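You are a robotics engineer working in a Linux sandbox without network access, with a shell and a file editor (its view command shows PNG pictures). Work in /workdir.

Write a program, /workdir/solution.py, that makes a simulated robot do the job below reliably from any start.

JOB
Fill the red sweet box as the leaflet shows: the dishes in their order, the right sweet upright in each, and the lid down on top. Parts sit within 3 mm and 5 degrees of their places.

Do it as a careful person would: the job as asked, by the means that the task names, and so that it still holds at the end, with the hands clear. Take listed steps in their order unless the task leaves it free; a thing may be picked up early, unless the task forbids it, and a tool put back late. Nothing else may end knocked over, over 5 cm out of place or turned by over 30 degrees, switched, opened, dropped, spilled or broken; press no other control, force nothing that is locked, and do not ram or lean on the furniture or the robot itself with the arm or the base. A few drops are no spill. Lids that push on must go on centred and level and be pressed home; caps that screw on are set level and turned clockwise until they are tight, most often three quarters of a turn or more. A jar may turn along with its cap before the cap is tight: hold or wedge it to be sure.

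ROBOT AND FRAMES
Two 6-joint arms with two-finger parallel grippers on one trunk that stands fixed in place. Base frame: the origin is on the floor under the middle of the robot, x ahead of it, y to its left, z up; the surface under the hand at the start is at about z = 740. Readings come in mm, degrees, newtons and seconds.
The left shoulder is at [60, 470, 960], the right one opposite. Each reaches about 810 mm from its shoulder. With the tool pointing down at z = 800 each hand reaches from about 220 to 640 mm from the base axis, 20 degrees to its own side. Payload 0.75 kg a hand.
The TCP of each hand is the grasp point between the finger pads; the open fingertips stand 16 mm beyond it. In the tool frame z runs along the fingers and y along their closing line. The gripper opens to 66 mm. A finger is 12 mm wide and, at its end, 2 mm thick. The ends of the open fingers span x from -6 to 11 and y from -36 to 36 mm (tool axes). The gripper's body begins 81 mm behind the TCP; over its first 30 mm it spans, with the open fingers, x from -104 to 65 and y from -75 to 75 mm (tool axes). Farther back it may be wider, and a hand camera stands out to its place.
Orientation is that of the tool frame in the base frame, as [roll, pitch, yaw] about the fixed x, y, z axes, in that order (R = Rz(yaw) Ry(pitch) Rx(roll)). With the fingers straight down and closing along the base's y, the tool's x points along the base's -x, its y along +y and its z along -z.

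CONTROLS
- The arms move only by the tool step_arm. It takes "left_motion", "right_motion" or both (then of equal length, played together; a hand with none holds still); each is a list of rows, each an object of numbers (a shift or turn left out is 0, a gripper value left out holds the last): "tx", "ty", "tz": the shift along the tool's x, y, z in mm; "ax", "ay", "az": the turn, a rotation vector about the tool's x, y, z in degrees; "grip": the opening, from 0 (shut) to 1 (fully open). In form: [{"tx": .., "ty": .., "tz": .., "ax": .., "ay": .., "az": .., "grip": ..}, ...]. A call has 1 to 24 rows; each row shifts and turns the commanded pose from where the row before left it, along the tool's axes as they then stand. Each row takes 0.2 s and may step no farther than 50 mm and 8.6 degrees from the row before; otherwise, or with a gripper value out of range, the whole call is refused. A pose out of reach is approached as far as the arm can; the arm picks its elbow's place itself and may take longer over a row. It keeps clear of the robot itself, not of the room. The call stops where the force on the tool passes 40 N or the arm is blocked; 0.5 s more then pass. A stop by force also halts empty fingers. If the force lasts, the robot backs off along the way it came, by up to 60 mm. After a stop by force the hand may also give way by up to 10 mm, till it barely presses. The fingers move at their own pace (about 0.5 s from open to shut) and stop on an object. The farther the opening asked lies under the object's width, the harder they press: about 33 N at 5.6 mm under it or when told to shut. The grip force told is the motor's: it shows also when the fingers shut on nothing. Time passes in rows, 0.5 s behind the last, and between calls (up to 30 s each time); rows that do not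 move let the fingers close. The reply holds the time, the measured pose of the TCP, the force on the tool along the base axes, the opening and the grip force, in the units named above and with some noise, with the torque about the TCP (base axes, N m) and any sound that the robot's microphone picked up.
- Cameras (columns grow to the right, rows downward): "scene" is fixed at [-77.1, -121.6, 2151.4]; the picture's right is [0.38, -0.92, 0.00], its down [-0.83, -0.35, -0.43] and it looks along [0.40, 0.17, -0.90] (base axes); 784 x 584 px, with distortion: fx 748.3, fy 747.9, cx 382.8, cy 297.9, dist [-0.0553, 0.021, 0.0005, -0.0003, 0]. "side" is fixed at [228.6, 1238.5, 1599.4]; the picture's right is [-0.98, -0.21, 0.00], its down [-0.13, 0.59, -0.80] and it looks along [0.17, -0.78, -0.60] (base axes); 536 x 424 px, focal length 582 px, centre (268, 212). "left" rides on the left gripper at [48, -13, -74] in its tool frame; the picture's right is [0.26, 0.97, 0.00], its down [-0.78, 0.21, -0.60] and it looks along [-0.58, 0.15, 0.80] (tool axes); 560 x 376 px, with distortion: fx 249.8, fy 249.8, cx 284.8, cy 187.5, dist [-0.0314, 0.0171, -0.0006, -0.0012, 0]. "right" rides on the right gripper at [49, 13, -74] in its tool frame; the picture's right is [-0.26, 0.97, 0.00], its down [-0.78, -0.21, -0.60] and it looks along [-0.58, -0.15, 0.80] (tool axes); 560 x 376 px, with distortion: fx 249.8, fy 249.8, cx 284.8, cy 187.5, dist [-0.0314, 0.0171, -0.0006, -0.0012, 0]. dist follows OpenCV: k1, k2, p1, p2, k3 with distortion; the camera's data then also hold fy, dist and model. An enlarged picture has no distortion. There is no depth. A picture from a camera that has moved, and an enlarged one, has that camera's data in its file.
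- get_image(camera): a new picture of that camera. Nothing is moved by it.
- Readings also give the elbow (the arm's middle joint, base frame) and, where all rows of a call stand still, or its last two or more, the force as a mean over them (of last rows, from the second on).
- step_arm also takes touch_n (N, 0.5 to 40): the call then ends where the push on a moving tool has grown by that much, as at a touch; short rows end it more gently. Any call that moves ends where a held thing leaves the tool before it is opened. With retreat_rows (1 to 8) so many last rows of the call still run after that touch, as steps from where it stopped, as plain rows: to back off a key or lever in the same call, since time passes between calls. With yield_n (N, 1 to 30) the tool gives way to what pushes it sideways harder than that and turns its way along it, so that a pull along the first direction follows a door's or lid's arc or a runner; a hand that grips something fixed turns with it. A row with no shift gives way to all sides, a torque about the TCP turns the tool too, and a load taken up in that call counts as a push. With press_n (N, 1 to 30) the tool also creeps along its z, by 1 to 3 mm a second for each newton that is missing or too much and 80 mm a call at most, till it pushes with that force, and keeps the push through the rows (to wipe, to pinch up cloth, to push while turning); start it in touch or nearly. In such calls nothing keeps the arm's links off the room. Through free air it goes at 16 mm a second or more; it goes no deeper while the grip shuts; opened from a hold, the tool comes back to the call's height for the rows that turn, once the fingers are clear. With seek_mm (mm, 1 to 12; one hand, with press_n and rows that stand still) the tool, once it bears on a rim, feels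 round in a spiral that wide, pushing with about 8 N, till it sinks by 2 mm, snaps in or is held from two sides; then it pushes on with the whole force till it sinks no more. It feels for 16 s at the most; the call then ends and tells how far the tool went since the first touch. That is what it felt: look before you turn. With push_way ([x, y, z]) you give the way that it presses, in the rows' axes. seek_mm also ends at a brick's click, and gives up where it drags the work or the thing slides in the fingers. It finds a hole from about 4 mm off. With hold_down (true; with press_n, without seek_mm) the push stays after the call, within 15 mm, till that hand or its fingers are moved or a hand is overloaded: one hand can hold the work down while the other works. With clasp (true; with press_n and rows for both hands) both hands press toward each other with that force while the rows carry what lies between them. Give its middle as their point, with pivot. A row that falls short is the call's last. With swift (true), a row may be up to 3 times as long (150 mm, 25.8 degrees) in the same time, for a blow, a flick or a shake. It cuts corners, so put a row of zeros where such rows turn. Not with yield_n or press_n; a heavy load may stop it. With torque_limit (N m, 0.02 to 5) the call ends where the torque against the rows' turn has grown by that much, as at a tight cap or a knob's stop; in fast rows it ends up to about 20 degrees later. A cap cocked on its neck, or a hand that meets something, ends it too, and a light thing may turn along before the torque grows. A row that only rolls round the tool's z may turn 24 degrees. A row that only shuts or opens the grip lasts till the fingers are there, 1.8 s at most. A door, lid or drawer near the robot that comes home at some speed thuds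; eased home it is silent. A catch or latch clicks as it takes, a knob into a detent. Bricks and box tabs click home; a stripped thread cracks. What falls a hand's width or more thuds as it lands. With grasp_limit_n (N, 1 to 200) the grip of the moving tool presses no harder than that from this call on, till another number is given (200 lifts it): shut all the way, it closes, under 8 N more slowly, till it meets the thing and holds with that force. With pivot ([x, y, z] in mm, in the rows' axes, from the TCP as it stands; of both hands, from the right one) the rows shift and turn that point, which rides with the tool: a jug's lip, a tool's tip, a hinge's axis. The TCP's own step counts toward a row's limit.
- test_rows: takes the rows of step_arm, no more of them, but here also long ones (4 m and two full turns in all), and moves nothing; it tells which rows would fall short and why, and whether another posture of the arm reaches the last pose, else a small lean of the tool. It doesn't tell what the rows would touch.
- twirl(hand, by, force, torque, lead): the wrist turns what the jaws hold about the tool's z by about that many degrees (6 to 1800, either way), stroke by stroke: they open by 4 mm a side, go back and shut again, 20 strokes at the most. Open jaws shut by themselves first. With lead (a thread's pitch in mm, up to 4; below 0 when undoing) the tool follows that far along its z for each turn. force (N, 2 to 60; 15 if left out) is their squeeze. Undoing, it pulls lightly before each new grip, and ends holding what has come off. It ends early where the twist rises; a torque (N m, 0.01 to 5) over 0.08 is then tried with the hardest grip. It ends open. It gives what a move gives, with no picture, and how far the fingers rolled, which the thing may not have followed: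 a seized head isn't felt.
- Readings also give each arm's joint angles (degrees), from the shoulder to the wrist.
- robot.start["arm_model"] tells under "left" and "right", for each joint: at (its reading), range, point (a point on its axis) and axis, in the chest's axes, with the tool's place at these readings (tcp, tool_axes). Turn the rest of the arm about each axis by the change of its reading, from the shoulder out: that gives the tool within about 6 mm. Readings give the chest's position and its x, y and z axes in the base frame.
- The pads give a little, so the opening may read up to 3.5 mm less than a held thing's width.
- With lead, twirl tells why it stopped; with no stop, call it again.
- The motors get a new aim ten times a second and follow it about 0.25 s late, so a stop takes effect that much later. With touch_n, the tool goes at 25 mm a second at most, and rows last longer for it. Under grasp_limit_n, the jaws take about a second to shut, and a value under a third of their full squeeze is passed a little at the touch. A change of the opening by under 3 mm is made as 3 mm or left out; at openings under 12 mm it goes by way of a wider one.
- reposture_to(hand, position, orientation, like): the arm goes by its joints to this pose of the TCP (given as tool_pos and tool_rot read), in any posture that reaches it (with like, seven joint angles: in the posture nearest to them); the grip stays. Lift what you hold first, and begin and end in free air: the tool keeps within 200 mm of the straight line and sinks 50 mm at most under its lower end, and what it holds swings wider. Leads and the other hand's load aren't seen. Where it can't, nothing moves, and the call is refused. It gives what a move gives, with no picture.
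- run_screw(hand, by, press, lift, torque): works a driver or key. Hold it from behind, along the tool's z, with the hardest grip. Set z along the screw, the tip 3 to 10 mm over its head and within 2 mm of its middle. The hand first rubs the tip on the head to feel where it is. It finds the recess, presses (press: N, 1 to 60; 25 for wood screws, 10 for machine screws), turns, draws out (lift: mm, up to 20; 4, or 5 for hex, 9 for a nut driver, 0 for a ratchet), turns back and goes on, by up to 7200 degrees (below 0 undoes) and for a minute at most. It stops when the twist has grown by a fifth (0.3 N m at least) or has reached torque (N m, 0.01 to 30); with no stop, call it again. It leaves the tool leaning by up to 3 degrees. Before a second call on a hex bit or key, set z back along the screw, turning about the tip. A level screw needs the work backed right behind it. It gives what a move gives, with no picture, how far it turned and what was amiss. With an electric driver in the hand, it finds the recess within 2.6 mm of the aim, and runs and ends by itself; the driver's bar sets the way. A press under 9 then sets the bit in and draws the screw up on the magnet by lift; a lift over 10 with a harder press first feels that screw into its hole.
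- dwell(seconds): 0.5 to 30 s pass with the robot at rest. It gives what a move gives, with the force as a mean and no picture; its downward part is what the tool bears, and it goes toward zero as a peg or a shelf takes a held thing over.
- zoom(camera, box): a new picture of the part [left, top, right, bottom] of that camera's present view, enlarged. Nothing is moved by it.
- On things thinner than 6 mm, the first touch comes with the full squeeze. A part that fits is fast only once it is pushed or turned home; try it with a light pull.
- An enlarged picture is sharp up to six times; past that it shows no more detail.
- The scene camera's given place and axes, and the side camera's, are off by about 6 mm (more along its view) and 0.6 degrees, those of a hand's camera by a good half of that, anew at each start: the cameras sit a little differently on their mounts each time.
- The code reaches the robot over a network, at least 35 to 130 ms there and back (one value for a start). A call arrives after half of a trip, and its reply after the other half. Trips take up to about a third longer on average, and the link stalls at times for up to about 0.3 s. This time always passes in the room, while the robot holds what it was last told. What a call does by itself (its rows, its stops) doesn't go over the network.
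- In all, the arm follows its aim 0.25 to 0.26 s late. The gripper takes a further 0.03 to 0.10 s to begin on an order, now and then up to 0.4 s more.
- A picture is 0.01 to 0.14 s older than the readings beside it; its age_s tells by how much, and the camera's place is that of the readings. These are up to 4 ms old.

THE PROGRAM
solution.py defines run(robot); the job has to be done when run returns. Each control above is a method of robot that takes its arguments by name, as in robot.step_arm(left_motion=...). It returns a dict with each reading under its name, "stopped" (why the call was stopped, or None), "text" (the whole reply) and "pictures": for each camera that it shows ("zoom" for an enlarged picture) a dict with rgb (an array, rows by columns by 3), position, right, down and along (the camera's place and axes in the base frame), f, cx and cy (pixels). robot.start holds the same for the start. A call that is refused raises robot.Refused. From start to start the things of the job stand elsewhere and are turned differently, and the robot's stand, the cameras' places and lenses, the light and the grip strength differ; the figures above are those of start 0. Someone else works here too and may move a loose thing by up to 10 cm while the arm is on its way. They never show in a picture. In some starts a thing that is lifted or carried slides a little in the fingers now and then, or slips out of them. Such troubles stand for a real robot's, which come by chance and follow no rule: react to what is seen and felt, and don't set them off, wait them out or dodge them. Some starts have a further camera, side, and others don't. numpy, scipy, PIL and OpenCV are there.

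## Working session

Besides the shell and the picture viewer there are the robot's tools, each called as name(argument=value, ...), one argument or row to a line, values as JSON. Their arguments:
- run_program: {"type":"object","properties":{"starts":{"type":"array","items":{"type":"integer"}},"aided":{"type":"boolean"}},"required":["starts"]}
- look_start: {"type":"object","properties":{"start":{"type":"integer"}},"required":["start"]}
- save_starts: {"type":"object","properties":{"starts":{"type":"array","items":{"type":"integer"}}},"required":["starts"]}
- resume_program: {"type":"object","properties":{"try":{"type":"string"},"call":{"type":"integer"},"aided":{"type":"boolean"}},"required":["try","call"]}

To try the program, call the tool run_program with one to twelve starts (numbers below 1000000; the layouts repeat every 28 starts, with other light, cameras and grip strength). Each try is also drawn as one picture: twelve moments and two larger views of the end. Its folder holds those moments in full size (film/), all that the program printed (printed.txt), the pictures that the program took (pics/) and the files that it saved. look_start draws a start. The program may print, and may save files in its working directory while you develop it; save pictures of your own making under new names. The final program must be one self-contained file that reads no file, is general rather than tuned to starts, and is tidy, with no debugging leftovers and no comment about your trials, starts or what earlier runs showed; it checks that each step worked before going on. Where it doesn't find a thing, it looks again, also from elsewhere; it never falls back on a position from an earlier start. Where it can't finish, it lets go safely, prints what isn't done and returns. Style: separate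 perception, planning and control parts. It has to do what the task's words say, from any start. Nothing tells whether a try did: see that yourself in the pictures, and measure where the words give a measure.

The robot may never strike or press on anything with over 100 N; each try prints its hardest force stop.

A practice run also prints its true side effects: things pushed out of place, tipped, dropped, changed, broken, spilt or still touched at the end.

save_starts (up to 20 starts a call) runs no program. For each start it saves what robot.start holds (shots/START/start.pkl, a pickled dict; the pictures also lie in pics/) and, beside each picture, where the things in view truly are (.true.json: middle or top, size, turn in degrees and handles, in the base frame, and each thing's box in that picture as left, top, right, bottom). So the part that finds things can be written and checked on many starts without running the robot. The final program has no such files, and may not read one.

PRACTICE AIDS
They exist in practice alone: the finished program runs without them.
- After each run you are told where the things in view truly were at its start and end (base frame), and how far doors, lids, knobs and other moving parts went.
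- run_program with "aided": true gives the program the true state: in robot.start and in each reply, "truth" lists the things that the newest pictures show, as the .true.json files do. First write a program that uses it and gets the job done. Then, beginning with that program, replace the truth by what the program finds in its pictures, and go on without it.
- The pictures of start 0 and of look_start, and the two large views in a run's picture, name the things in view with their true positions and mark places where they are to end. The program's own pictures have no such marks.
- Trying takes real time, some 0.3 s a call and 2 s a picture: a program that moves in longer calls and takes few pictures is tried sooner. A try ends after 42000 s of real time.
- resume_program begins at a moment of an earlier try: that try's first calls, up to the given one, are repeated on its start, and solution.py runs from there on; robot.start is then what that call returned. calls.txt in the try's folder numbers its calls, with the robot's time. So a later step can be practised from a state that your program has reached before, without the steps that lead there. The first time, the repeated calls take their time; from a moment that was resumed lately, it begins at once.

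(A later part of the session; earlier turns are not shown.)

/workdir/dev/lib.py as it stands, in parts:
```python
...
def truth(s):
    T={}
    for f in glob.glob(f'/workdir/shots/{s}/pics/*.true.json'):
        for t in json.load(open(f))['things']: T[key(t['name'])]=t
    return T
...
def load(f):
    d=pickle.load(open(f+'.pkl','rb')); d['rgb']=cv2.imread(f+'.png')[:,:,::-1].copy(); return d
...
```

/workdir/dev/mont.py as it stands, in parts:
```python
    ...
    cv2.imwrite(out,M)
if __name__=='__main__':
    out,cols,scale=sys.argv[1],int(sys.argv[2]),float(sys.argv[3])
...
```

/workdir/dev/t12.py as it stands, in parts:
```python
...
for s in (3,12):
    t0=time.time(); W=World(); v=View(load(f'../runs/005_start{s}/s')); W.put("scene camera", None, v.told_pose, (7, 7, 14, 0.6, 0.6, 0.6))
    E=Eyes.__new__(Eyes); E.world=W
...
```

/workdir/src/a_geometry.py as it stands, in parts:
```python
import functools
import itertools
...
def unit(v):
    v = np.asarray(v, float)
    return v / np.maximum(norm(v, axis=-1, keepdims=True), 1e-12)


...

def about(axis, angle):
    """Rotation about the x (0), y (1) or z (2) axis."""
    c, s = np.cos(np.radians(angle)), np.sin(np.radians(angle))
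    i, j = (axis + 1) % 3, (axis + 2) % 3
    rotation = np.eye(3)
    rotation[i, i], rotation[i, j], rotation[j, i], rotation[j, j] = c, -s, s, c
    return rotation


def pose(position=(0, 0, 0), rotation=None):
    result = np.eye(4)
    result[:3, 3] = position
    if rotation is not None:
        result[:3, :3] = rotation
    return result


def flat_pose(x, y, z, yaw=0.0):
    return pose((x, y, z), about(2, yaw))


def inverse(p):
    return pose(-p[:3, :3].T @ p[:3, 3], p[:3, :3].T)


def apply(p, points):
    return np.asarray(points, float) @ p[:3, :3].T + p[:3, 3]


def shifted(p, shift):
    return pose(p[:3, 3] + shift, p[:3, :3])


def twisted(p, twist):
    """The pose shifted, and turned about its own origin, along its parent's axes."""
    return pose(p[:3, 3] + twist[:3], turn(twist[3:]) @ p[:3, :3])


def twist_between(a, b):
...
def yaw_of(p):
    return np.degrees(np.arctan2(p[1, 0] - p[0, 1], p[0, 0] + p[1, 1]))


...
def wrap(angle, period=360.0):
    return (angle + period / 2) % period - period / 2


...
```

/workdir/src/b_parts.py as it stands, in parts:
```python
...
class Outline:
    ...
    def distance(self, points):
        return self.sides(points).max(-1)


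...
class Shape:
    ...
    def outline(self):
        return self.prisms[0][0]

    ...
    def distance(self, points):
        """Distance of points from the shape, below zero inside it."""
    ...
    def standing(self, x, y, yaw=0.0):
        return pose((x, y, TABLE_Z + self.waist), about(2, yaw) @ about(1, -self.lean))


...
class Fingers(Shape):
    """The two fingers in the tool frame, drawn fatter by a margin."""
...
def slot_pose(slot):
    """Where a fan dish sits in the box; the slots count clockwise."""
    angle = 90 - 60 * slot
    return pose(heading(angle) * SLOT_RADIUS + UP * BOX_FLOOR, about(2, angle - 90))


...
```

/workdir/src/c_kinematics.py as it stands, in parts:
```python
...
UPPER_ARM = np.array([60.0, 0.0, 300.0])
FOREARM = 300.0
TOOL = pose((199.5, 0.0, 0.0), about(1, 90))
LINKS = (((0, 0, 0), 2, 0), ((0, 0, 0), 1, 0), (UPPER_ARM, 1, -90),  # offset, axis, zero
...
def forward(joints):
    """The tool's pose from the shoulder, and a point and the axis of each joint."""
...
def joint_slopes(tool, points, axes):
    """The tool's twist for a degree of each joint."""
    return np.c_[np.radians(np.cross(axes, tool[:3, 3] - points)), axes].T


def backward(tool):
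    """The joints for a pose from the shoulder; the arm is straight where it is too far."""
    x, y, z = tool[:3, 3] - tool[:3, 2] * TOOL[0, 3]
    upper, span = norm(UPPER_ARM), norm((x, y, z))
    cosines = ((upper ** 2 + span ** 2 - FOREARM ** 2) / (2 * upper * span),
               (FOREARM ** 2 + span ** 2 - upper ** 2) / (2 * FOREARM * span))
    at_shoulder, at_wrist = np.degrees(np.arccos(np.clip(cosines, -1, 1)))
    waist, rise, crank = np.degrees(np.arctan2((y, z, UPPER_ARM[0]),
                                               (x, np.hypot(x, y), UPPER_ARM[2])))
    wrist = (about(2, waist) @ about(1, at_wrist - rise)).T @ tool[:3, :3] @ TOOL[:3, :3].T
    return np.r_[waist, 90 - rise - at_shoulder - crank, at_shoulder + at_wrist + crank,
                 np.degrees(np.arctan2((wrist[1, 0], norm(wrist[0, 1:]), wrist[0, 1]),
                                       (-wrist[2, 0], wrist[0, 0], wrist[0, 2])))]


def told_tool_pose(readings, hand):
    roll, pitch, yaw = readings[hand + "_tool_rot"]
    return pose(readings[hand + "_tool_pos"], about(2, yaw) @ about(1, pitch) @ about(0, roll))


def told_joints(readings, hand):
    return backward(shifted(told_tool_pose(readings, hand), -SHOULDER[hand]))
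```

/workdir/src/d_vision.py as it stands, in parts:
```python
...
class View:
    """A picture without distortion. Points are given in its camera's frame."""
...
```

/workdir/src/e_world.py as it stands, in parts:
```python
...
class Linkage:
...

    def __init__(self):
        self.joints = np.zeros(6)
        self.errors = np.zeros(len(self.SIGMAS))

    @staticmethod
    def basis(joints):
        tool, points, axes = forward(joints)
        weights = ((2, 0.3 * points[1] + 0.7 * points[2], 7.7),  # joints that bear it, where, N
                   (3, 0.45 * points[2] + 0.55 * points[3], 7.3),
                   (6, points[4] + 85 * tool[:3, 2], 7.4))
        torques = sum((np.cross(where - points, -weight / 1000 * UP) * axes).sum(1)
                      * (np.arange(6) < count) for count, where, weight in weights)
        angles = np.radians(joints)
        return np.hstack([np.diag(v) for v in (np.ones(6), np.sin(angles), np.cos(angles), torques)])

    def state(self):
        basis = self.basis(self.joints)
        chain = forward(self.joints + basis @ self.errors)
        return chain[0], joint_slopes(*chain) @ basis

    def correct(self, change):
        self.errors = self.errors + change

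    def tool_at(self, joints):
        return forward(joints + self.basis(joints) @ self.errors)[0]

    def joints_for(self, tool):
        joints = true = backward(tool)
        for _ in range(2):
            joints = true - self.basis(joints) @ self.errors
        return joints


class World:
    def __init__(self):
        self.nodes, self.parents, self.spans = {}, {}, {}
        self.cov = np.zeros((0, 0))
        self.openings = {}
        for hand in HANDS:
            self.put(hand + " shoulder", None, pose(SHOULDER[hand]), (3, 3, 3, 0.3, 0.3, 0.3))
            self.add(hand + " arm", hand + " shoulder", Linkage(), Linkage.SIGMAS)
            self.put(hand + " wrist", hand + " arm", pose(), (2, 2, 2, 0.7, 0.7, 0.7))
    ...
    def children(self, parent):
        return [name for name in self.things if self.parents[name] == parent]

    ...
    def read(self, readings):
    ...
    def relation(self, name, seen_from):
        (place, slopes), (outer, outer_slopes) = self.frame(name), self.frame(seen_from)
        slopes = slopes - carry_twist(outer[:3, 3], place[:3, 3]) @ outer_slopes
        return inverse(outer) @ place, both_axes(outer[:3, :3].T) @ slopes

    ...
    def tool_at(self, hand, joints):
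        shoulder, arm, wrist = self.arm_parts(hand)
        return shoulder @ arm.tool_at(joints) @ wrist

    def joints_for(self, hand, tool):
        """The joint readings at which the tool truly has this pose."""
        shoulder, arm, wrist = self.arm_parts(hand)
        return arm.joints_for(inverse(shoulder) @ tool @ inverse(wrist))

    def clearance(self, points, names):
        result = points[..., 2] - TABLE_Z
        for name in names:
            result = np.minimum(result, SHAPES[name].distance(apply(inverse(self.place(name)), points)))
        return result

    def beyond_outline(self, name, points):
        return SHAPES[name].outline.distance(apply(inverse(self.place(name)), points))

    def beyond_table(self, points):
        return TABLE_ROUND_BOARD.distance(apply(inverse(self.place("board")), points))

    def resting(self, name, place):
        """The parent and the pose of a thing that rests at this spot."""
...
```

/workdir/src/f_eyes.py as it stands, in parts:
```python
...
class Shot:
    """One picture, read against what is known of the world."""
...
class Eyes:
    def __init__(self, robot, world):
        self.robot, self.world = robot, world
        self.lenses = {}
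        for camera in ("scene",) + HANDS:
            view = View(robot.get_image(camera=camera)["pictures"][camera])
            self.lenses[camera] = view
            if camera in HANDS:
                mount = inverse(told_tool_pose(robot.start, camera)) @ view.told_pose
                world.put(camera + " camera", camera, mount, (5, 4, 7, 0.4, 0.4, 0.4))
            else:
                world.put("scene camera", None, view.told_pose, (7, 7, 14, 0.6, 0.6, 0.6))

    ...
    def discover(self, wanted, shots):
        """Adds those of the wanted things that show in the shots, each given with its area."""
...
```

```bash
cd /workdir
cat > src/g_planning.py <<'E'


# ======================================================================================
# Planning: grips, stances, stopovers and paths
# ======================================================================================

DOWNWARD = about(1, 180)
Handling = collections.namedtuple("Handling", "width approach release force drops")
Move = collections.namedtuple("Move", "cost hand grip goal")
Goal = collections.namedtuple("Goal", "parent local")  # a pose in the box's frame, or the base's


def handling(name):
    """The gripped width, the openings before and after, the squeeze, and the heights from
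    which the thing may be let go."""
    if name in SWEETS:
        width = SHAPES[name].width
        return Handling(width, width + 14, width + 4, 3.0, (1.0, 3.0, 5.0, 7.0, 9.0))
    if name == "lid":
        return Handling(2 * KNOB_RADIUS, 44.0, 36.0, 200.0, (0.0,))
    return Handling(4.2 if name == "box" else DISH_WALL, 20.0, 13.0, 200.0, (0.5,))


def grip_at(point, angle, tilt, depth):
    """The tool pose that has this point between the pads, that far behind the fingertips.
    The tool leans in the plane of the given heading, with its camera on the upper side."""
    rotation = about(2, angle) @ DOWNWARD @ about(1, tilt)
    return pose(point - rotation @ (3.2, 0, 16 - depth), rotation)


def tilt_cost(tilt):
    return (tilt / (30 if tilt > 0 else 14)) ** 2


def wall_grips(outline, thickness, height, walls):
    corners = outline.corners(thickness / 2, height)
    for wall in walls:
        a, b = corners[wall], corners[(wall + 1) % len(corners)]
        along = unit(b - a)
        for offset, flip, tilt in itertools.product((-24, -12, 0, 12, 24), (0, 180),
                                                    (-22, -12, 0, 12, 24, 34, 42)):
            if abs(offset) < norm(b - a) / 2 - 12:
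                point = (a + b) / 2 + along * offset + UP * 4 * abs(np.sin(np.radians(tilt)))
                angle = np.degrees(np.arctan2(along[1], along[0])) + flip
                yield grip_at(point, angle, tilt, 0), tilt_cost(tilt) + (offset / 25) ** 2


@functools.cache
def grips(name):
    """Tool poses in the thing's frame, each with a cost; its symmetric copies are left out."""
    shape = SHAPES[name]
    if name in SWEETS:
        point, depth = (UP * 0, 4.0) if shape.ball else (UP * 2.5, 1.5)
        return [(grip_at(point, 0, tilt, depth), tilt_cost(tilt))
                for tilt in (-10, 0, 10, 20, 28, 35, 41, 46)]
    if name == "lid":
        return [(grip_at(UP * KNOB_MIDDLE, angle, tilt, 7), tilt_cost(tilt))
                for angle in range(0, 60, 10) for tilt in (0, 15, 28, 38, 46, 52)]
    if name == "box":
        return list(wall_grips(shape.outline, 4.2, 10.5, (0,)))
    return list(wall_grips(shape.outline, DISH_WALL, 14.0, (0, 1, 3) if name in FANS else (0,)))


def copies(name):
    """The turns about its own axis that leave a thing the same."""
    return [pose(rotation=about(2, a)) for a in np.arange(0, 360, SHAPES[name].symmetry or 10)]


@functools.cache
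def gripper_points(opening):
    """Points on the gripper in the tool frame, and the room that each needs."""
    sections = np.array(Fingers.SECTIONS)
    fingers = []
    for z in (16, 13, 10, 7, 4, 1, -2, -6, -10, -16, -24, -34, -50):
        x0, x1, y0, y1 = (np.interp(z, sections[:, 4], column) for column in sections.T[:4])
        fingers += [(x, side * (opening / 2 + y), z) for side in (-1, 1)
                    for x in (x0, (x0 + x1) / 2, x1) for y in (y0, y1)]
    body = [*itertools.product((-104, -80, -55), (-25, 0, 25), [-92]),
            *itertools.product((-30, 0, 30), (-75, -50, -25, 25, 50, 75), [-76]),
            *itertools.product((45, 65), (-25, 0, 25), [-67])]
    return np.array(fingers + body, float), np.repeat((0.0, 6.0), (len(fingers), len(body)))


def hull_points(name):
    shape = SHAPES[name]
    corners = shape.outline.corners(z=-shape.waist)
    shares = np.arange(0, 1, min(1, 20 / shape.radius))[:, None, None]
    return (corners * shares + np.roll(corners, 1, 0) * (1 - shares)).reshape(-1, 3)


class Planner:
    def __init__(self, world):
        self.world = world

    def obstacles(self, *besides):
        return [name for name in self.world.things
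                if name not in besides and self.world.parents[name] not in HANDS]

    def posture_costs(self, hand, tools):
        joints = np.array([self.world.joints_for(hand, tool) for tool in tools])
        spare = np.minimum(joints - JOINT_LOW, JOINT_HIGH - joints)
        costs = 1.5 * np.exp(-np.maximum(spare, 0) / 8).sum(1)
        return np.where(spare.min(1) < 0, np.inf, costs), joints

    def room(self, name, place, tools, opening):
        """The room left round the gripper at each tool pose, with the thing at this place."""
        points, needed = gripper_points(round(opening))
        points = np.array([apply(tool, points) for tool in tools])
        free = self.world.clearance(points, self.obstacles(name))
        if name not in SWEETS:
            free = np.minimum(free, SHAPES[name].distance(apply(inverse(place), points)))
        return (free - needed).min(1)

    def stance_costs(self, hand, name, place, held, opening, drops=(0.0,)):
        """For each symmetric copy of a grip on the thing at this place: the cost, the joints,
        and the height above the place that the gripper has to keep."""
        tools = [place @ copy @ held for copy in copies(name)]
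        costs, joints = self.posture_costs(hand, tools)
        tight = np.full((len(drops), len(tools)), np.inf)
        usable = np.flatnonzero(np.isfinite(costs))
        for row, drop in zip(tight, drops if len(usable) else ()):
            room = self.room(name, shifted(place, UP * drop),
                             [shifted(tools[i], UP * drop) for i in usable], opening)
            row[usable] = np.where(room > 0.2, 4 * np.exp(-np.abs(room) / 1.3), np.inf) + (drop / 4) ** 2
        return costs + tight.min(0), joints, np.array(drops)[tight.argmin(0)]

    def approach_opening(self, name):
        tight = self.world.parents[name] == "box"
        return handling(name).release + 1 if tight else handling(name).approach

    def pick_costs(self, hand, name, place, grip):
        return self.stance_costs(hand, name, place, grip, self.approach_opening(name))[:2]

    def place_costs(self, hand, name, goal, grip):
        how = handling(name)
        return self.stance_costs(hand, name, self.pose_of(goal), grip, how.release, how.drops)

    def pose_of(self, goal):
        return self.world.place(goal.parent) @ goal.local

    @staticmethod
    def swing_cost(name, one, other):
        """Loosely held things swing in the fingers when the wrist rolls far."""
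        return ((one[..., 5] - other[..., 5]) / (250 if name in DISHES else 110)) ** 2

    def direct_move(self, name, place, goal, hands=HANDS):
        """The best way for one hand to bring the thing from this place to the goal."""
        best = Move(np.inf, None, None, goal)
        for hand, (grip, cost) in itertools.product(hands, sorted(grips(name), key=lambda g: g[1])):
            if cost >= best.cost or not all(self.may_reach(hand, p) for p in (place, self.pose_of(goal))):
                continue
            placing, there, _ = self.place_costs(hand, name, goal, grip)
            if cost + placing.min() >= best.cost:
                continue
            picking, here = self.pick_costs(hand, name, place, grip)
            total = cost + picking + (placing + self.swing_cost(name, here[:, None], there)).min(1)
            total += np.abs(here[:, 5] - self.world.joints(hand)[5]) / 1500
            if total.min() < best.cost:
                best = Move(total.min(), hand, copies(name)[total.argmin()] @ grip, goal)
        return best

    @staticmethod
    def may_reach(hand, place):
        return norm((place[:3, 3] - SHOULDER[hand])[:2]) < 800

    def free_spots(self, name, hands):
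        """Level spots for setting the thing down, those that suit these hands first."""
        world, radius = self.world, SHAPES[name].radius
        x0, x1, y0, y1 = WORK_AREA
        spots = np.mgrid[x0:x1:6, y0:y1:6, TABLE_Z + 4:TABLE_Z + 5].reshape(3, -1).T
        free = np.min([world.beyond_outline(other, spots) for other in self.obstacles(name, "board")], 0)
        past_board = world.beyond_outline("board", spots)
        level = (past_board > radius + 6) | ((past_board < -18) & (name in SWEETS))
        gap = 12 if name == "lid" else 30
        spots = spots[level & (free > radius + gap) & (world.beyond_table(spots) < -45)]
        spans = np.array([norm((spots - SHOULDER[hand])[:, :2], axis=1) for hand in hands])
        spots = spots[np.argsort(np.abs(spans - 480).max(0))]
        while len(spots):
            yield spots[0]
            spots = spots[norm(spots - spots[0], axis=1) > 50]

    def stopovers(self, name, hands, count):
        shape = SHAPES[name]
        yaws = range(0, 360, 45) if name in FANS else (0,)
        for spot, yaw in itertools.product(itertools.islice(self.free_spots(name, hands), count), yaws):
            yield Goal(*self.world.resting(name, shape.standing(*spot[:2], yaw)))

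    def next_move(self, name, goal):
        """The first move of the best route to the goal, which may lead over a stopover on the
        table. The cost is that of the whole route."""
        place = self.world.place(name)
        best = self.direct_move(name, place, goal)
        detour = 3.5
        for stopover in self.stopovers(name, HANDS, 4) if best.cost > detour + 1 else ():
            second = self.direct_move(name, stopover.local, goal)
            if second.cost + detour < best.cost:
                first = self.direct_move(name, place, stopover)
                if first.cost + second.cost + detour < best.cost:
                    best = first._replace(cost=first.cost + second.cost + detour)
        return best

    def landing(self, hand, name, goal):
        """The goal, turned and raised to suit the way in which the thing is held."""
        costs, joints, drops = self.place_costs(hand, name, goal, self.world.place(hand, name))
        costs = costs + self.swing_cost(name, joints, self.world.joints(hand))
        best = costs.argmin()
        if np.isinf(costs[best]):
            return None
        return goal._replace(local=shifted(goal.local @ copies(name)[best], UP * drops[best]))

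    def swept_points(self, hand):
        points = [gripper_points(round(self.world.openings[hand]))[0]]
        points += [apply(self.world.place(name, hand), hull_points(name))
                   for name in self.world.children(hand)]
        return np.vstack(points)

    def within_reach(self, hand, tool):
        """The joints for this pose, or for one nearer to the shoulder if it is too far."""
        inward = unit((SHOULDER[hand] - tool[:3, 3]) * (1, 1, 0))
        for pull in range(0, 200, 3):
            joints = self.world.joints_for(hand, shifted(tool, inward * pull))
            if joints[2] > JOINT_LOW[2] - 4:
                break
        return joints

    def path(self, hand, end, margin=22.0):
        """Joints from here to the end, raised and drawn in where things are in the way."""
        world, start = self.world, self.world.joints(hand)
        shares = np.linspace(0, 1, 2 + int(np.max(np.abs(end - start) / (3, 4, 6, 8, 8, 10))))
        tools = [world.tool_at(hand, start + (end - start) * share) for share in shares]
        heights = np.interp(shares, (0, 1), (tools[0][2, 3], tools[-1][2, 3]))
        bumps = np.minimum(1, 5 * np.minimum(shares, 1 - shares))[:, None]
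        sags = np.outer(np.maximum(heights - [tool[2, 3] for tool in tools], 0), UP)
        inward = unit([(SHOULDER[hand] - tool[:3, 3]) * (1, 1, 0) for tool in tools])
        points = np.array([apply(tool, self.swept_points(hand)) for tool in tools])
        best = np.inf, sags
        for lift, pull in itertools.product((0, 25, 55, 90), (0, 50, 110, 180)):
            shifts = sags + bumps * (UP * lift + inward * pull)
            free = world.clearance(points + shifts[:, None], self.obstacles()).min(1)
            cost = lift + pull + 3 * np.square(np.maximum(margin - free, 0)).sum()
            best = min(best, (cost, shifts), key=lambda choice: choice[0])
        path = np.array([self.within_reach(hand, shifted(*pair)) for pair in zip(tools, best[1])])
        straight = start + np.outer(shares, end - start)
        path = straight + wrap(path - straight)
        return np.vstack([np.clip(path[1:-1], JOINT_LOW - 5, JOINT_HIGH + 3), end])
E
cd dev; cat > t13.py <<'E'
from lib import *
import os
def world_for(s):
    W=World(); st=start(s); W.read(st); T=truth(s)
    f=f'/workdir/dev/fix{s}.pkl'
    if not os.path.exists(f):
        v=View(st['pictures']['scene']); W.put("scene camera", None, v.told_pose, (7, 7, 14, 0.6, 0.6, 0.6)); E=Eyes.__new__(Eyes); E.world=W
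        E.discover(LARGE_THINGS,[(Shot(W,'scene',v),WORK_AREA)]); d=np.r_[np.array(T['box']['centre'][:2])-W.place('box')[:2,3],0]
        pickle.dump({k:shifted(W.place(k),d) for k in ('board','leaflet') if k in W.things},open(f,'wb'))
    F=pickle.load(open(f,'rb'))
    if 'board' not in F:
        if s<28: return world_for(s+28)
        F['board']=flat_pose(350,-140,740)
    for k,p in F.items(): W.put(k,None,p,[1]*6)
    for k,t in T.items():
        if k!='board': W.put(k,None,W.resting(k,SHAPES[k].standing(*t['centre'][:2],t['yaw']))[1],[1]*6)
    return W
def goals(W):
    B=W.place('box'); first=min(range(6),key=lambda k:abs(wrap(yaw_of(B)+90-60*k-120))); G={'white':pose(UP*BOX_FLOOR)}
    for i,c in enumerate(FANS): G[c]=slot_pose(first+i)
    for s,d in DISH_OF.items(): G[s]=shifted(G[d],UP*(DISH_FLOOR+SHAPES[s].waist))
    G['lid']=pose(UP*BOX_FLANGE); return {k:Goal('box',g) for k,g in G.items()}
if __name__=='__main__':
  for s in map(int,sys.argv[1:]):
    W=world_for(s); P=Planner(W); t0=time.time(); line=f"{s} D={[int(norm((W.place('box')[:3,3]-SHOULDER[h])[:2])) for h in HANDS]} "
    for k,g in goals(W).items():
        if k not in W.things: line+=k+'? '; W.put(k,*g,[1]*6); continue
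        line+=k[:3]+':'
        for i in range(3):
            m=P.next_move(k,g)
            if m.hand is None: line+='XXX'; W.put(k,*g,[1]*6); break
            c,j,d=P.place_costs(m.hand,k,m.goal,m.grip)
            line+=f"{m.hand[0].upper()}{int(round(np.degrees(np.arcsin(m.grip[2,0]))))}"+(f"({m.cost:.0f})" if m.cost>4 else '')+(f"d{d[c.argmin()]:.0f}" if d[c.argmin()]>3 else ''); W.put(k,*m.goal,[1]*6)
            if m.goal is g: break
        line+=' '
    print(line,round(time.time()-t0),flush=True)
E
(OMP_NUM_THREADS=1 python t13.py 0 1 2 3 4 5 6 7 8 9 > o1.txt 2>&1 &  OMP_NUM_THREADS=1 python t13.py 10 11 12 13 14 15 16 17 18 19 > o2.txt 2>&1; wait); cat o1.txt o2.txt; python -V
```

```text
Traceback (most recent call last):
  File "/workdir/dev/t13.py", line 1, in <module>
    from lib import *
  File "/workdir/dev/lib.py", line 3, in <module>
    for _f in sorted(glob.glob('/workdir/src/*.py')): exec(compile(open(_f).read(),_f,'exec'))
                                                      ~~~~^^^^^^^^^^^^^^^^^^^^^^^^^^^^^^^^^^^^
  File "/workdir/src/g_planning.py", line 8, in <module>
    Handling = collections.namedtuple("Handling", "width approach release force drops")
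               ^^^^^^^^^^^
NameError: name 'collections' is not defined. Did you forget to import 'collections'?
Traceback (most recent call last):
  File "/workdir/dev/t13.py", line 1, in <module>
    from lib import *
  File "/workdir/dev/lib.py", line 3, in <module>
    for _f in sorted(glob.glob('/workdir/src/*.py')): exec(compile(open(_f).read(),_f,'exec'))
                                                      ~~~~^^^^^^^^^^^^^^^^^^^^^^^^^^^^^^^^^^^^
  File "/workdir/src/g_planning.py", line 8, in <module>
    Handling = collections.namedtuple("Handling", "width approach release force drops")
               ^^^^^^^^^^^
NameError: name 'collections' is not defined. Did you forget to import 'collections'?
Python 3.13.15
```

```bash
cd /workdir; sed -i 's/^import functools/import collections\nimport functools/' src/a_geometry.py; cd dev; (OMP_NUM_THREADS=1 timeout 550 python t13.py 0 1 2 3 4 5 6 7 8 9 > o1.txt 2>&1 &  OMP_NUM_THREADS=1 timeout 550 python t13.py 10 11 12 13 14 15 16 17 18 19 > o2.txt 2>&1; wait); cat o1.txt o2.txt
```

```text
0 D=[594, 780] whi:L12 gre:L0 yel:L0 pin:L34(4) pur:L12(7)L24 ora:L12 blu:L0 moo:XXX tar:R0(6)L10 tea:L20(6) ses:L20 foi:L0 pea:L20(8)d5 alm:R20(7)L10 lid:R28(6)L15  37
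1 D=[659, 671] whi:L24 gre:L24(4) yel:L-12(5) pin:XXX pur:L34(11)R34 ora:L0(7)L34 blu:L12 moo:R28(6)d5 tar:R10(10)L20(6) tea:R41(11)d9 ses:R20 foi:L20 pea:R20(6)d5 alm:R20 lid:R28  49
2 D=[610, 712] whi:L12 gre:L0 yel:L-12 pin:L34(5) pur:L-22(17)L34 ora:L24 blu:L0 moo:R0(7)L-10 tar:L-10 tea:R0(10)L20(6) ses:L20 foi:L0 pea:L28(9)d7 alm:R20 lid:R46(4)  35
3 D=[629, 775] whi:L12 gre:L34 yel:L-12 pin:L34(7) pur:XXX ora:L0(6)L24 blu:L12 moo:L28(6)d5 tar:R20(9)L20(4) tea:L28(7)d5 ses:R10(6)L20 foi:L20 pea:R0(15)L35(11)d9 alm:R0(8)L20(5) lid:XXX  40
4 D=[640, 682] whi:L12 gre:L0 yel:L-12 pin:L0(9)L34(5) pur:XXX ora:L24 blu:L12 moo:R28(7)d5 tar:R10(7)L20 tea:R28(15)L28(8)d5 ses:R20 foi:L20 pea:R28(8)d7 alm:R20 lid:R38  45
5 D=[509, 816] whi:L0 gre:L0 yel:L0 pin:L12 pur:L0 ora:L0 blu:L12 moo:L20(5) tar:R10(6)L20 tea:L0 ses:L35(5) foi:L0 pea:L0 alm:L10 lid:XXX  17
6 D=[664, 682] whi:L-22(5) gre:L24 yel:L34 pin:XXX pur:L34(14)R42(5) ora:L0(8)L34(4) blu:L12 moo:R35(8)d7 tar:R0(10)L28(7)d5 tea:L41(14)d9 ses:L28 foi:L20 pea:R20(6)d5 alm:R20 lid:R38  43
7 D=[607, 790] whi:L12 gre:L0 yel:L-12 pin:L34(5) pur:L12(8)L34 ora:L12 blu:L0 moo:R10(7)L-10 tar:R10(7)L-10 tea:L28(8)d5 ses:R0(6)L20 foi:L20 pea:L28(9)d7 alm:R10(7)L10 lid:XXX  32
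8 D=[661, 765] whi:L24 gre:L-12 yel:L24 pin:XXX pur:XXX ora:XXX blu:L24 moo:R20(19)L41(14)d9 tar:L28(5)d5 tea:L35(10)d7 ses:L35(6) foi:L10 pea:XXX alm:R41(13)d9 lid:XXX  25
9 D=[631, 734] whi:L12 gre:L0 yel:L-12 pin:XXX pur:L0(11)R42(7) ora:L24 blu:L0 moo:R10(9)L20(5) tar:R0(8)L-10(4) tea:L28(8)d5 ses:R0(6)L20 foi:L20 pea:R10(16)L35(12)d9 alm:R28 lid:R46(6)  40
10 D=[582, 729] whi:L12 gre:L0 yel:L24 pin:L12(8)L34 pur:L24 ora:L0 blu:L0 moo:R10(7)L10 tar:R10(6)L10 tea:L20(4) ses:L28 foi:L0 pea:L20(7)d5 alm:R28 lid:R52(6)  26
11 D=[659, 647] whi:L-22(4) gre:L34(12)L24 yel:L34 pin:L0(11)R42(7) pur:L24(12)R42(6) ora:L0(8)L-22(4) blu:L12 moo:R20(5) tar:R0(10)L28(6)d5 tea:R28(7)d5 ses:L20 foi:L20 pea:L0(7)R28 alm:R0 lid:R28  61
12 D=[614, 683] whi:L12 gre:L0 yel:L12 pin:L24 pur:L24(4) ora:L34 blu:L0 moo:R20(8)L10 tar:R20(6)L10 tea:L20 ses:R20 foi:L0 pea:L28(9)d7 alm:R20 lid:R38  13
13 D=[596, 714] whi:L12 gre:L0 yel:L0 pin:L34(4) pur:L-22(5) ora:L12 blu:L12 moo:R0(6)L10 tar:R0(5)L10 tea:L20(5) ses:L20 foi:L0 pea:R0(11)L20(7)d5 alm:R28 lid:R46(4)  27
14 D=[559, 740] whi:L0 gre:L0 yel:L12 pin:L24 pur:L12 ora:L0 blu:L12 moo:L28(5)d5 taro? tea:L10 ses:R0(5)L10 foi:L0 pea:L10(5) alm:R28(4) lid:R52(6)  17
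Traceback (most recent call last):
  File "/workdir/dev/t13.py", line 25, in <module>
    W=world_for(s); P=Planner(W); t0=time.time(); line=f"{s} D={[int(norm((W.place('box')[:3,3]-SHOULDER[h])[:2])) for h in HANDS]} "
  File "/workdir/dev/t13.py", line 8, in world_for
    E.discover(LARGE_THINGS,[(Shot(W,'scene',v),WORK_AREA)]); d=np.r_[np.array(T['box']['centre'][:2])-W.place('box')[:2,3],0]
                                                                                                       ~~~~~~~^^^^^^^
  File "/workdir/src/e_world.py", line 132, in place
    return self.relation(name, seen_from)[0]
           ~~~~~~~~~~~~~^^^^^^^^^^^^^^^^^
  File "/workdir/src/e_world.py", line 127, in relation
    (place, slopes), (outer, outer_slopes) = self.frame(name), self.frame(seen_from)
                                             ~~~~~~~~~~^^^^^^
  File "/workdir/src/e_world.py", line 119, in frame
    outer, slopes = self.frame(self.parents[name])
                               ~~~~~~~~~~~~^^^^^^
KeyError: 'box'
```

```bash
cd /workdir; cat > dev/ed.py <<'E'
import glob
def sub(mod,a,b,n=1):
    f=glob.glob(f'/workdir/src/{mod}_*.py')[0]; s=open(f).read()
    assert s.count(a)==n,(mod,a[:60],s.count(a)); open(f,'w').write(s.replace(a,b))
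def between(mod,a,b,new):
    f=glob.glob(f'/workdir/src/{mod}_*.py')[0]; s=open(f).read()
    assert s.count(a)==1,(mod,a[:60],s.count(a)); i=s.index(a); j=s.index(b,i+1) if b else len(s); open(f,'w').write(s[:i]+new+s[j:])
E
cd dev; python - <<'E'
from ed import *
between('a','def about(','def pose(','''def about(axis, angle):
    """Rotation about the x (0), y (1) or z (2) axis; several angles give several."""
    c, s = np.cos(np.radians(angle)), np.sin(np.radians(angle))
    i, j = (axis + 1) % 3, (axis + 2) % 3
    rotation = np.zeros((*np.shape(angle), 3, 3))
    for row, column, value in ((axis, axis, 1), (i, i, c), (i, j, -s), (j, i, s), (j, j, c)):
        rotation[..., row, column] = value
    return rotation


''')
between('a','def flat_pose(','def inverse(','')
between('a','def apply(','def twisted(','''def apply(p, points):
    """Points carried by a pose, or by each of several poses."""
    turned = np.asarray(points, float) @ np.swapaxes(p[..., :3, :3], -1, -2)
    return turned + (p[:3, 3] if p.ndim == 2 else p[..., None, :3, 3])


def shifted(p, shift):
    result = p.copy()
    result[..., :3, 3] += shift
    return result


''')
between('c','def backward(','def told_tool_pose','''def backward(tool):
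    """The joints for a pose (or several) from the shoulder; too far, the arm is straight."""
    x, y, z = (tool[..., :3, 3] - tool[..., :3, 2] * TOOL[0, 3]).T
    upper, span = norm(UPPER_ARM), np.sqrt(x * x + y * y + z * z)
    cosines = ((upper ** 2 + span ** 2 - FOREARM ** 2) / (2 * upper * span),
               (FOREARM ** 2 + span ** 2 - upper ** 2) / (2 * FOREARM * span))
    at_shoulder, at_wrist = np.degrees(np.arccos(np.clip(cosines, -1, 1)))
    waist, rise = np.degrees(np.arctan2((y, z), (x, np.hypot(x, y))))
    forearm = about(2, waist) @ about(1, at_wrist - rise)
    w = (TOOL[:3, :3] @ np.swapaxes(tool[..., :3, :3], -1, -2) @ forearm).T
    wrist = np.degrees(np.arctan2((w[1, 0], np.hypot(w[0, 1], w[0, 2]), w[0, 1]),
                                  (-w[2, 0], w[0, 0], w[0, 2])))
    return np.array([waist, 90 - rise - at_shoulder - CRANK, at_shoulder + at_wrist + CRANK, *wrist]).T


def gravity_torques(joints):
    """What the arm's own weight does to each joint, in N m."""
    _, shoulder, elbow, roll, bend, _ = np.radians(joints).T
    level, steep = np.sin(shoulder + elbow), -np.cos(shoulder + elbow)
    at_elbow = 3.4 * level + 0.63 * (level * np.cos(bend) - steep * np.cos(roll) * np.sin(bend))
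    return np.array([0 * roll, at_elbow + 6.1 * np.sin(shoulder + np.radians(CRANK)), at_elbow,
                     -0.63 * level * np.sin(roll) * np.sin(bend),
                     0.63 * (level * np.cos(roll) * np.cos(bend) - steep * np.sin(bend)), 0 * roll]).T


''')
sub('c','FOREARM = 300.0\n','CRANK = np.degrees(np.arctan2(UPPER_ARM[0], UPPER_ARM[2]))\nFOREARM = 300.0\n')
between('e','    def __init__(self):\n        self.joints = np.zeros(6)','class World','''    def __init__(self):
        self.joints = np.zeros(6)
        self.weights = np.zeros((4, 6))

    @staticmethod
    def features(joints):
        angles = np.radians(joints)
        return np.stack([np.ones_like(angles), np.sin(angles), np.cos(angles),
                         gravity_torques(joints)], -2)

    def errors(self, joints):
        return (self.features(joints) * self.weights).sum(-2)

    def state(self):
        chain = forward(self.joints + self.errors(self.joints))
        return chain[0], np.tile(joint_slopes(*chain), 4) * self.features(self.joints).ravel()

    def correct(self, change):
        self.weights = self.weights + change.reshape(4, 6)

    @property
    def local(self):
        return self.tool_at(self.joints)

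    def tool_at(self, joints):
        return forward(joints + self.errors(joints))[0]

    def joints_for(self, tool):
        joints = true = backward(tool)
        for _ in range(3):
            joints = true - self.errors(joints)
        return joints


''')
sub('e','''        return self.relation(name, seen_from)[0]
''','''        place = pose() if name is None else self.place(self.parents[name]) @ self.nodes[name].local
        return place if seen_from is None else inverse(self.place(seen_from)) @ place
''')
sub('g','''def copies(name):
    """The turns about its own axis that leave a thing the same."""
    return [pose(rotation=about(2, a)) for a in np.arange(0, 360, SHAPES[name].symmetry or 10)]''','''@functools.cache
def copies(name):
    """The turns about its own axis that leave a thing the same."""
    angles = np.arange(0, 360, SHAPES[name].symmetry or 7.5)
    return np.array([pose(rotation=about(2, angle)) for angle in angles])''')
sub('g','np.array([self.world.joints_for(hand, tool) for tool in tools])','self.world.joints_for(hand, tools)')
sub('g','np.array([apply(tool, points) for tool in tools])','apply(tools, points)')
sub('g','[place @ copy @ held for copy in copies(name)]','place @ copies(name) @ held')
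sub('g','''self.room(name, shifted(place, UP * drop),
                             [shifted(tools[i], UP * drop) for i in usable], opening)''','self.room(name, shifted(place, UP * drop), shifted(tools[usable], UP * drop), opening)')
between('e','    def clearance(','    def beyond_outline','''    def clearance(self, points, names):
        """How far each point is from the table and these things, up to 40 mm."""
        result = np.minimum(points[..., 2] - TABLE_Z, 40.0)
        for name in names:
            shape, place = SHAPES[name], self.place(name)
            near = np.hypot(points[..., 0] - place[0, 3], points[..., 1] - place[1, 3]) < shape.radius + 40
            result[near] = np.minimum(result[near], shape.distance(apply(inverse(place), points[near])))
        return result

''')
E
sed -i 's/flat_pose(350,-140,740)/pose((350,-140,740))/; s/; d=np.r_\[np.array(T\[.box.\]\[.centre.\]\[:2\])-W.place(.box.)\[:2,3\],0\]/; d=np.r_[np.array(T["box"]["centre"][:2])-W.place("box")[:2,3],0] if "box" in W.things else 0/' t13.py
cat > t14.py <<'E'
from t13 import *
for s in (5,7):
    W=world_for(s); P=Planner(W); G=goals(W)
    for k in DISHES+SWEETS: W.put(k,*G[k],[1]*6)
    print(W.place('board')[:3,3],W.place('lid')[:3,3],W.place('box')[:3,3])
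    for st in P.stopovers('lid',HANDS,4): print(st.local[:3,3],P.direct_move('lid',W.place('lid'),st)[:2],P.direct_move('lid',st.local,G['lid'])[:2])
E
time python t14.py; OMP_NUM_THREADS=1 python t13.py 0 15
```

```text
[374.1  -12.23 740.  ] [ 538. -100.  740.] [502. 217. 740.]
[ 560. -174.  740.] (np.float64(1.1222028355994862), 'right') (inf, None)
[ 614. -162.  740.] (np.float64(1.8466641970489774), 'right') (inf, None)
[ 668. -144.  740.] (np.float64(3.132116331658157), 'right') (inf, None)
[ 578. -222.  740.] (np.float64(1.128832282054626), 'right') (inf, None)
[408.2  -97.97 740.  ] [ 594. -162.  740.] [567. 136. 740.]
[ 572. -234.  740.] (np.float64(1.2758669611573288), 'right') (inf, None)
[398. 354. 740.] (inf, None) (np.float64(1.1705755120235268), 'left')
[350. 378. 740.] (inf, None) (np.float64(1.2637962318057072), 'left')
[ 626. -234.  740.] (np.float64(1.8690004585503552), 'right') (inf, None)
0 D=[594, 780] whi:L12 gre:L0 yel:L0 pin:L34(4) pur:L12(7)L24 ora:L12 blu:L0 moo:XXX tar:R0(5)L10 tea:L20(6) ses:L20 foi:L0 pea:L20(8)d5 alm:R20(7)L10 lid:R28(6)L15  9
15 D=[636, 640] whi:L12 gre:L0 yel:L-12 pin:L34(5) pur:XXX ora:L24 blu:L12 moo:R20(4) tar:R10(8)L20(4) tea:R28(7)d5 ses:R20 foi:L0 pea:R20 alm:R-10 lid:R28  10
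real	0m0.682s
user	0m1.106s
sys	0m0.044s
```

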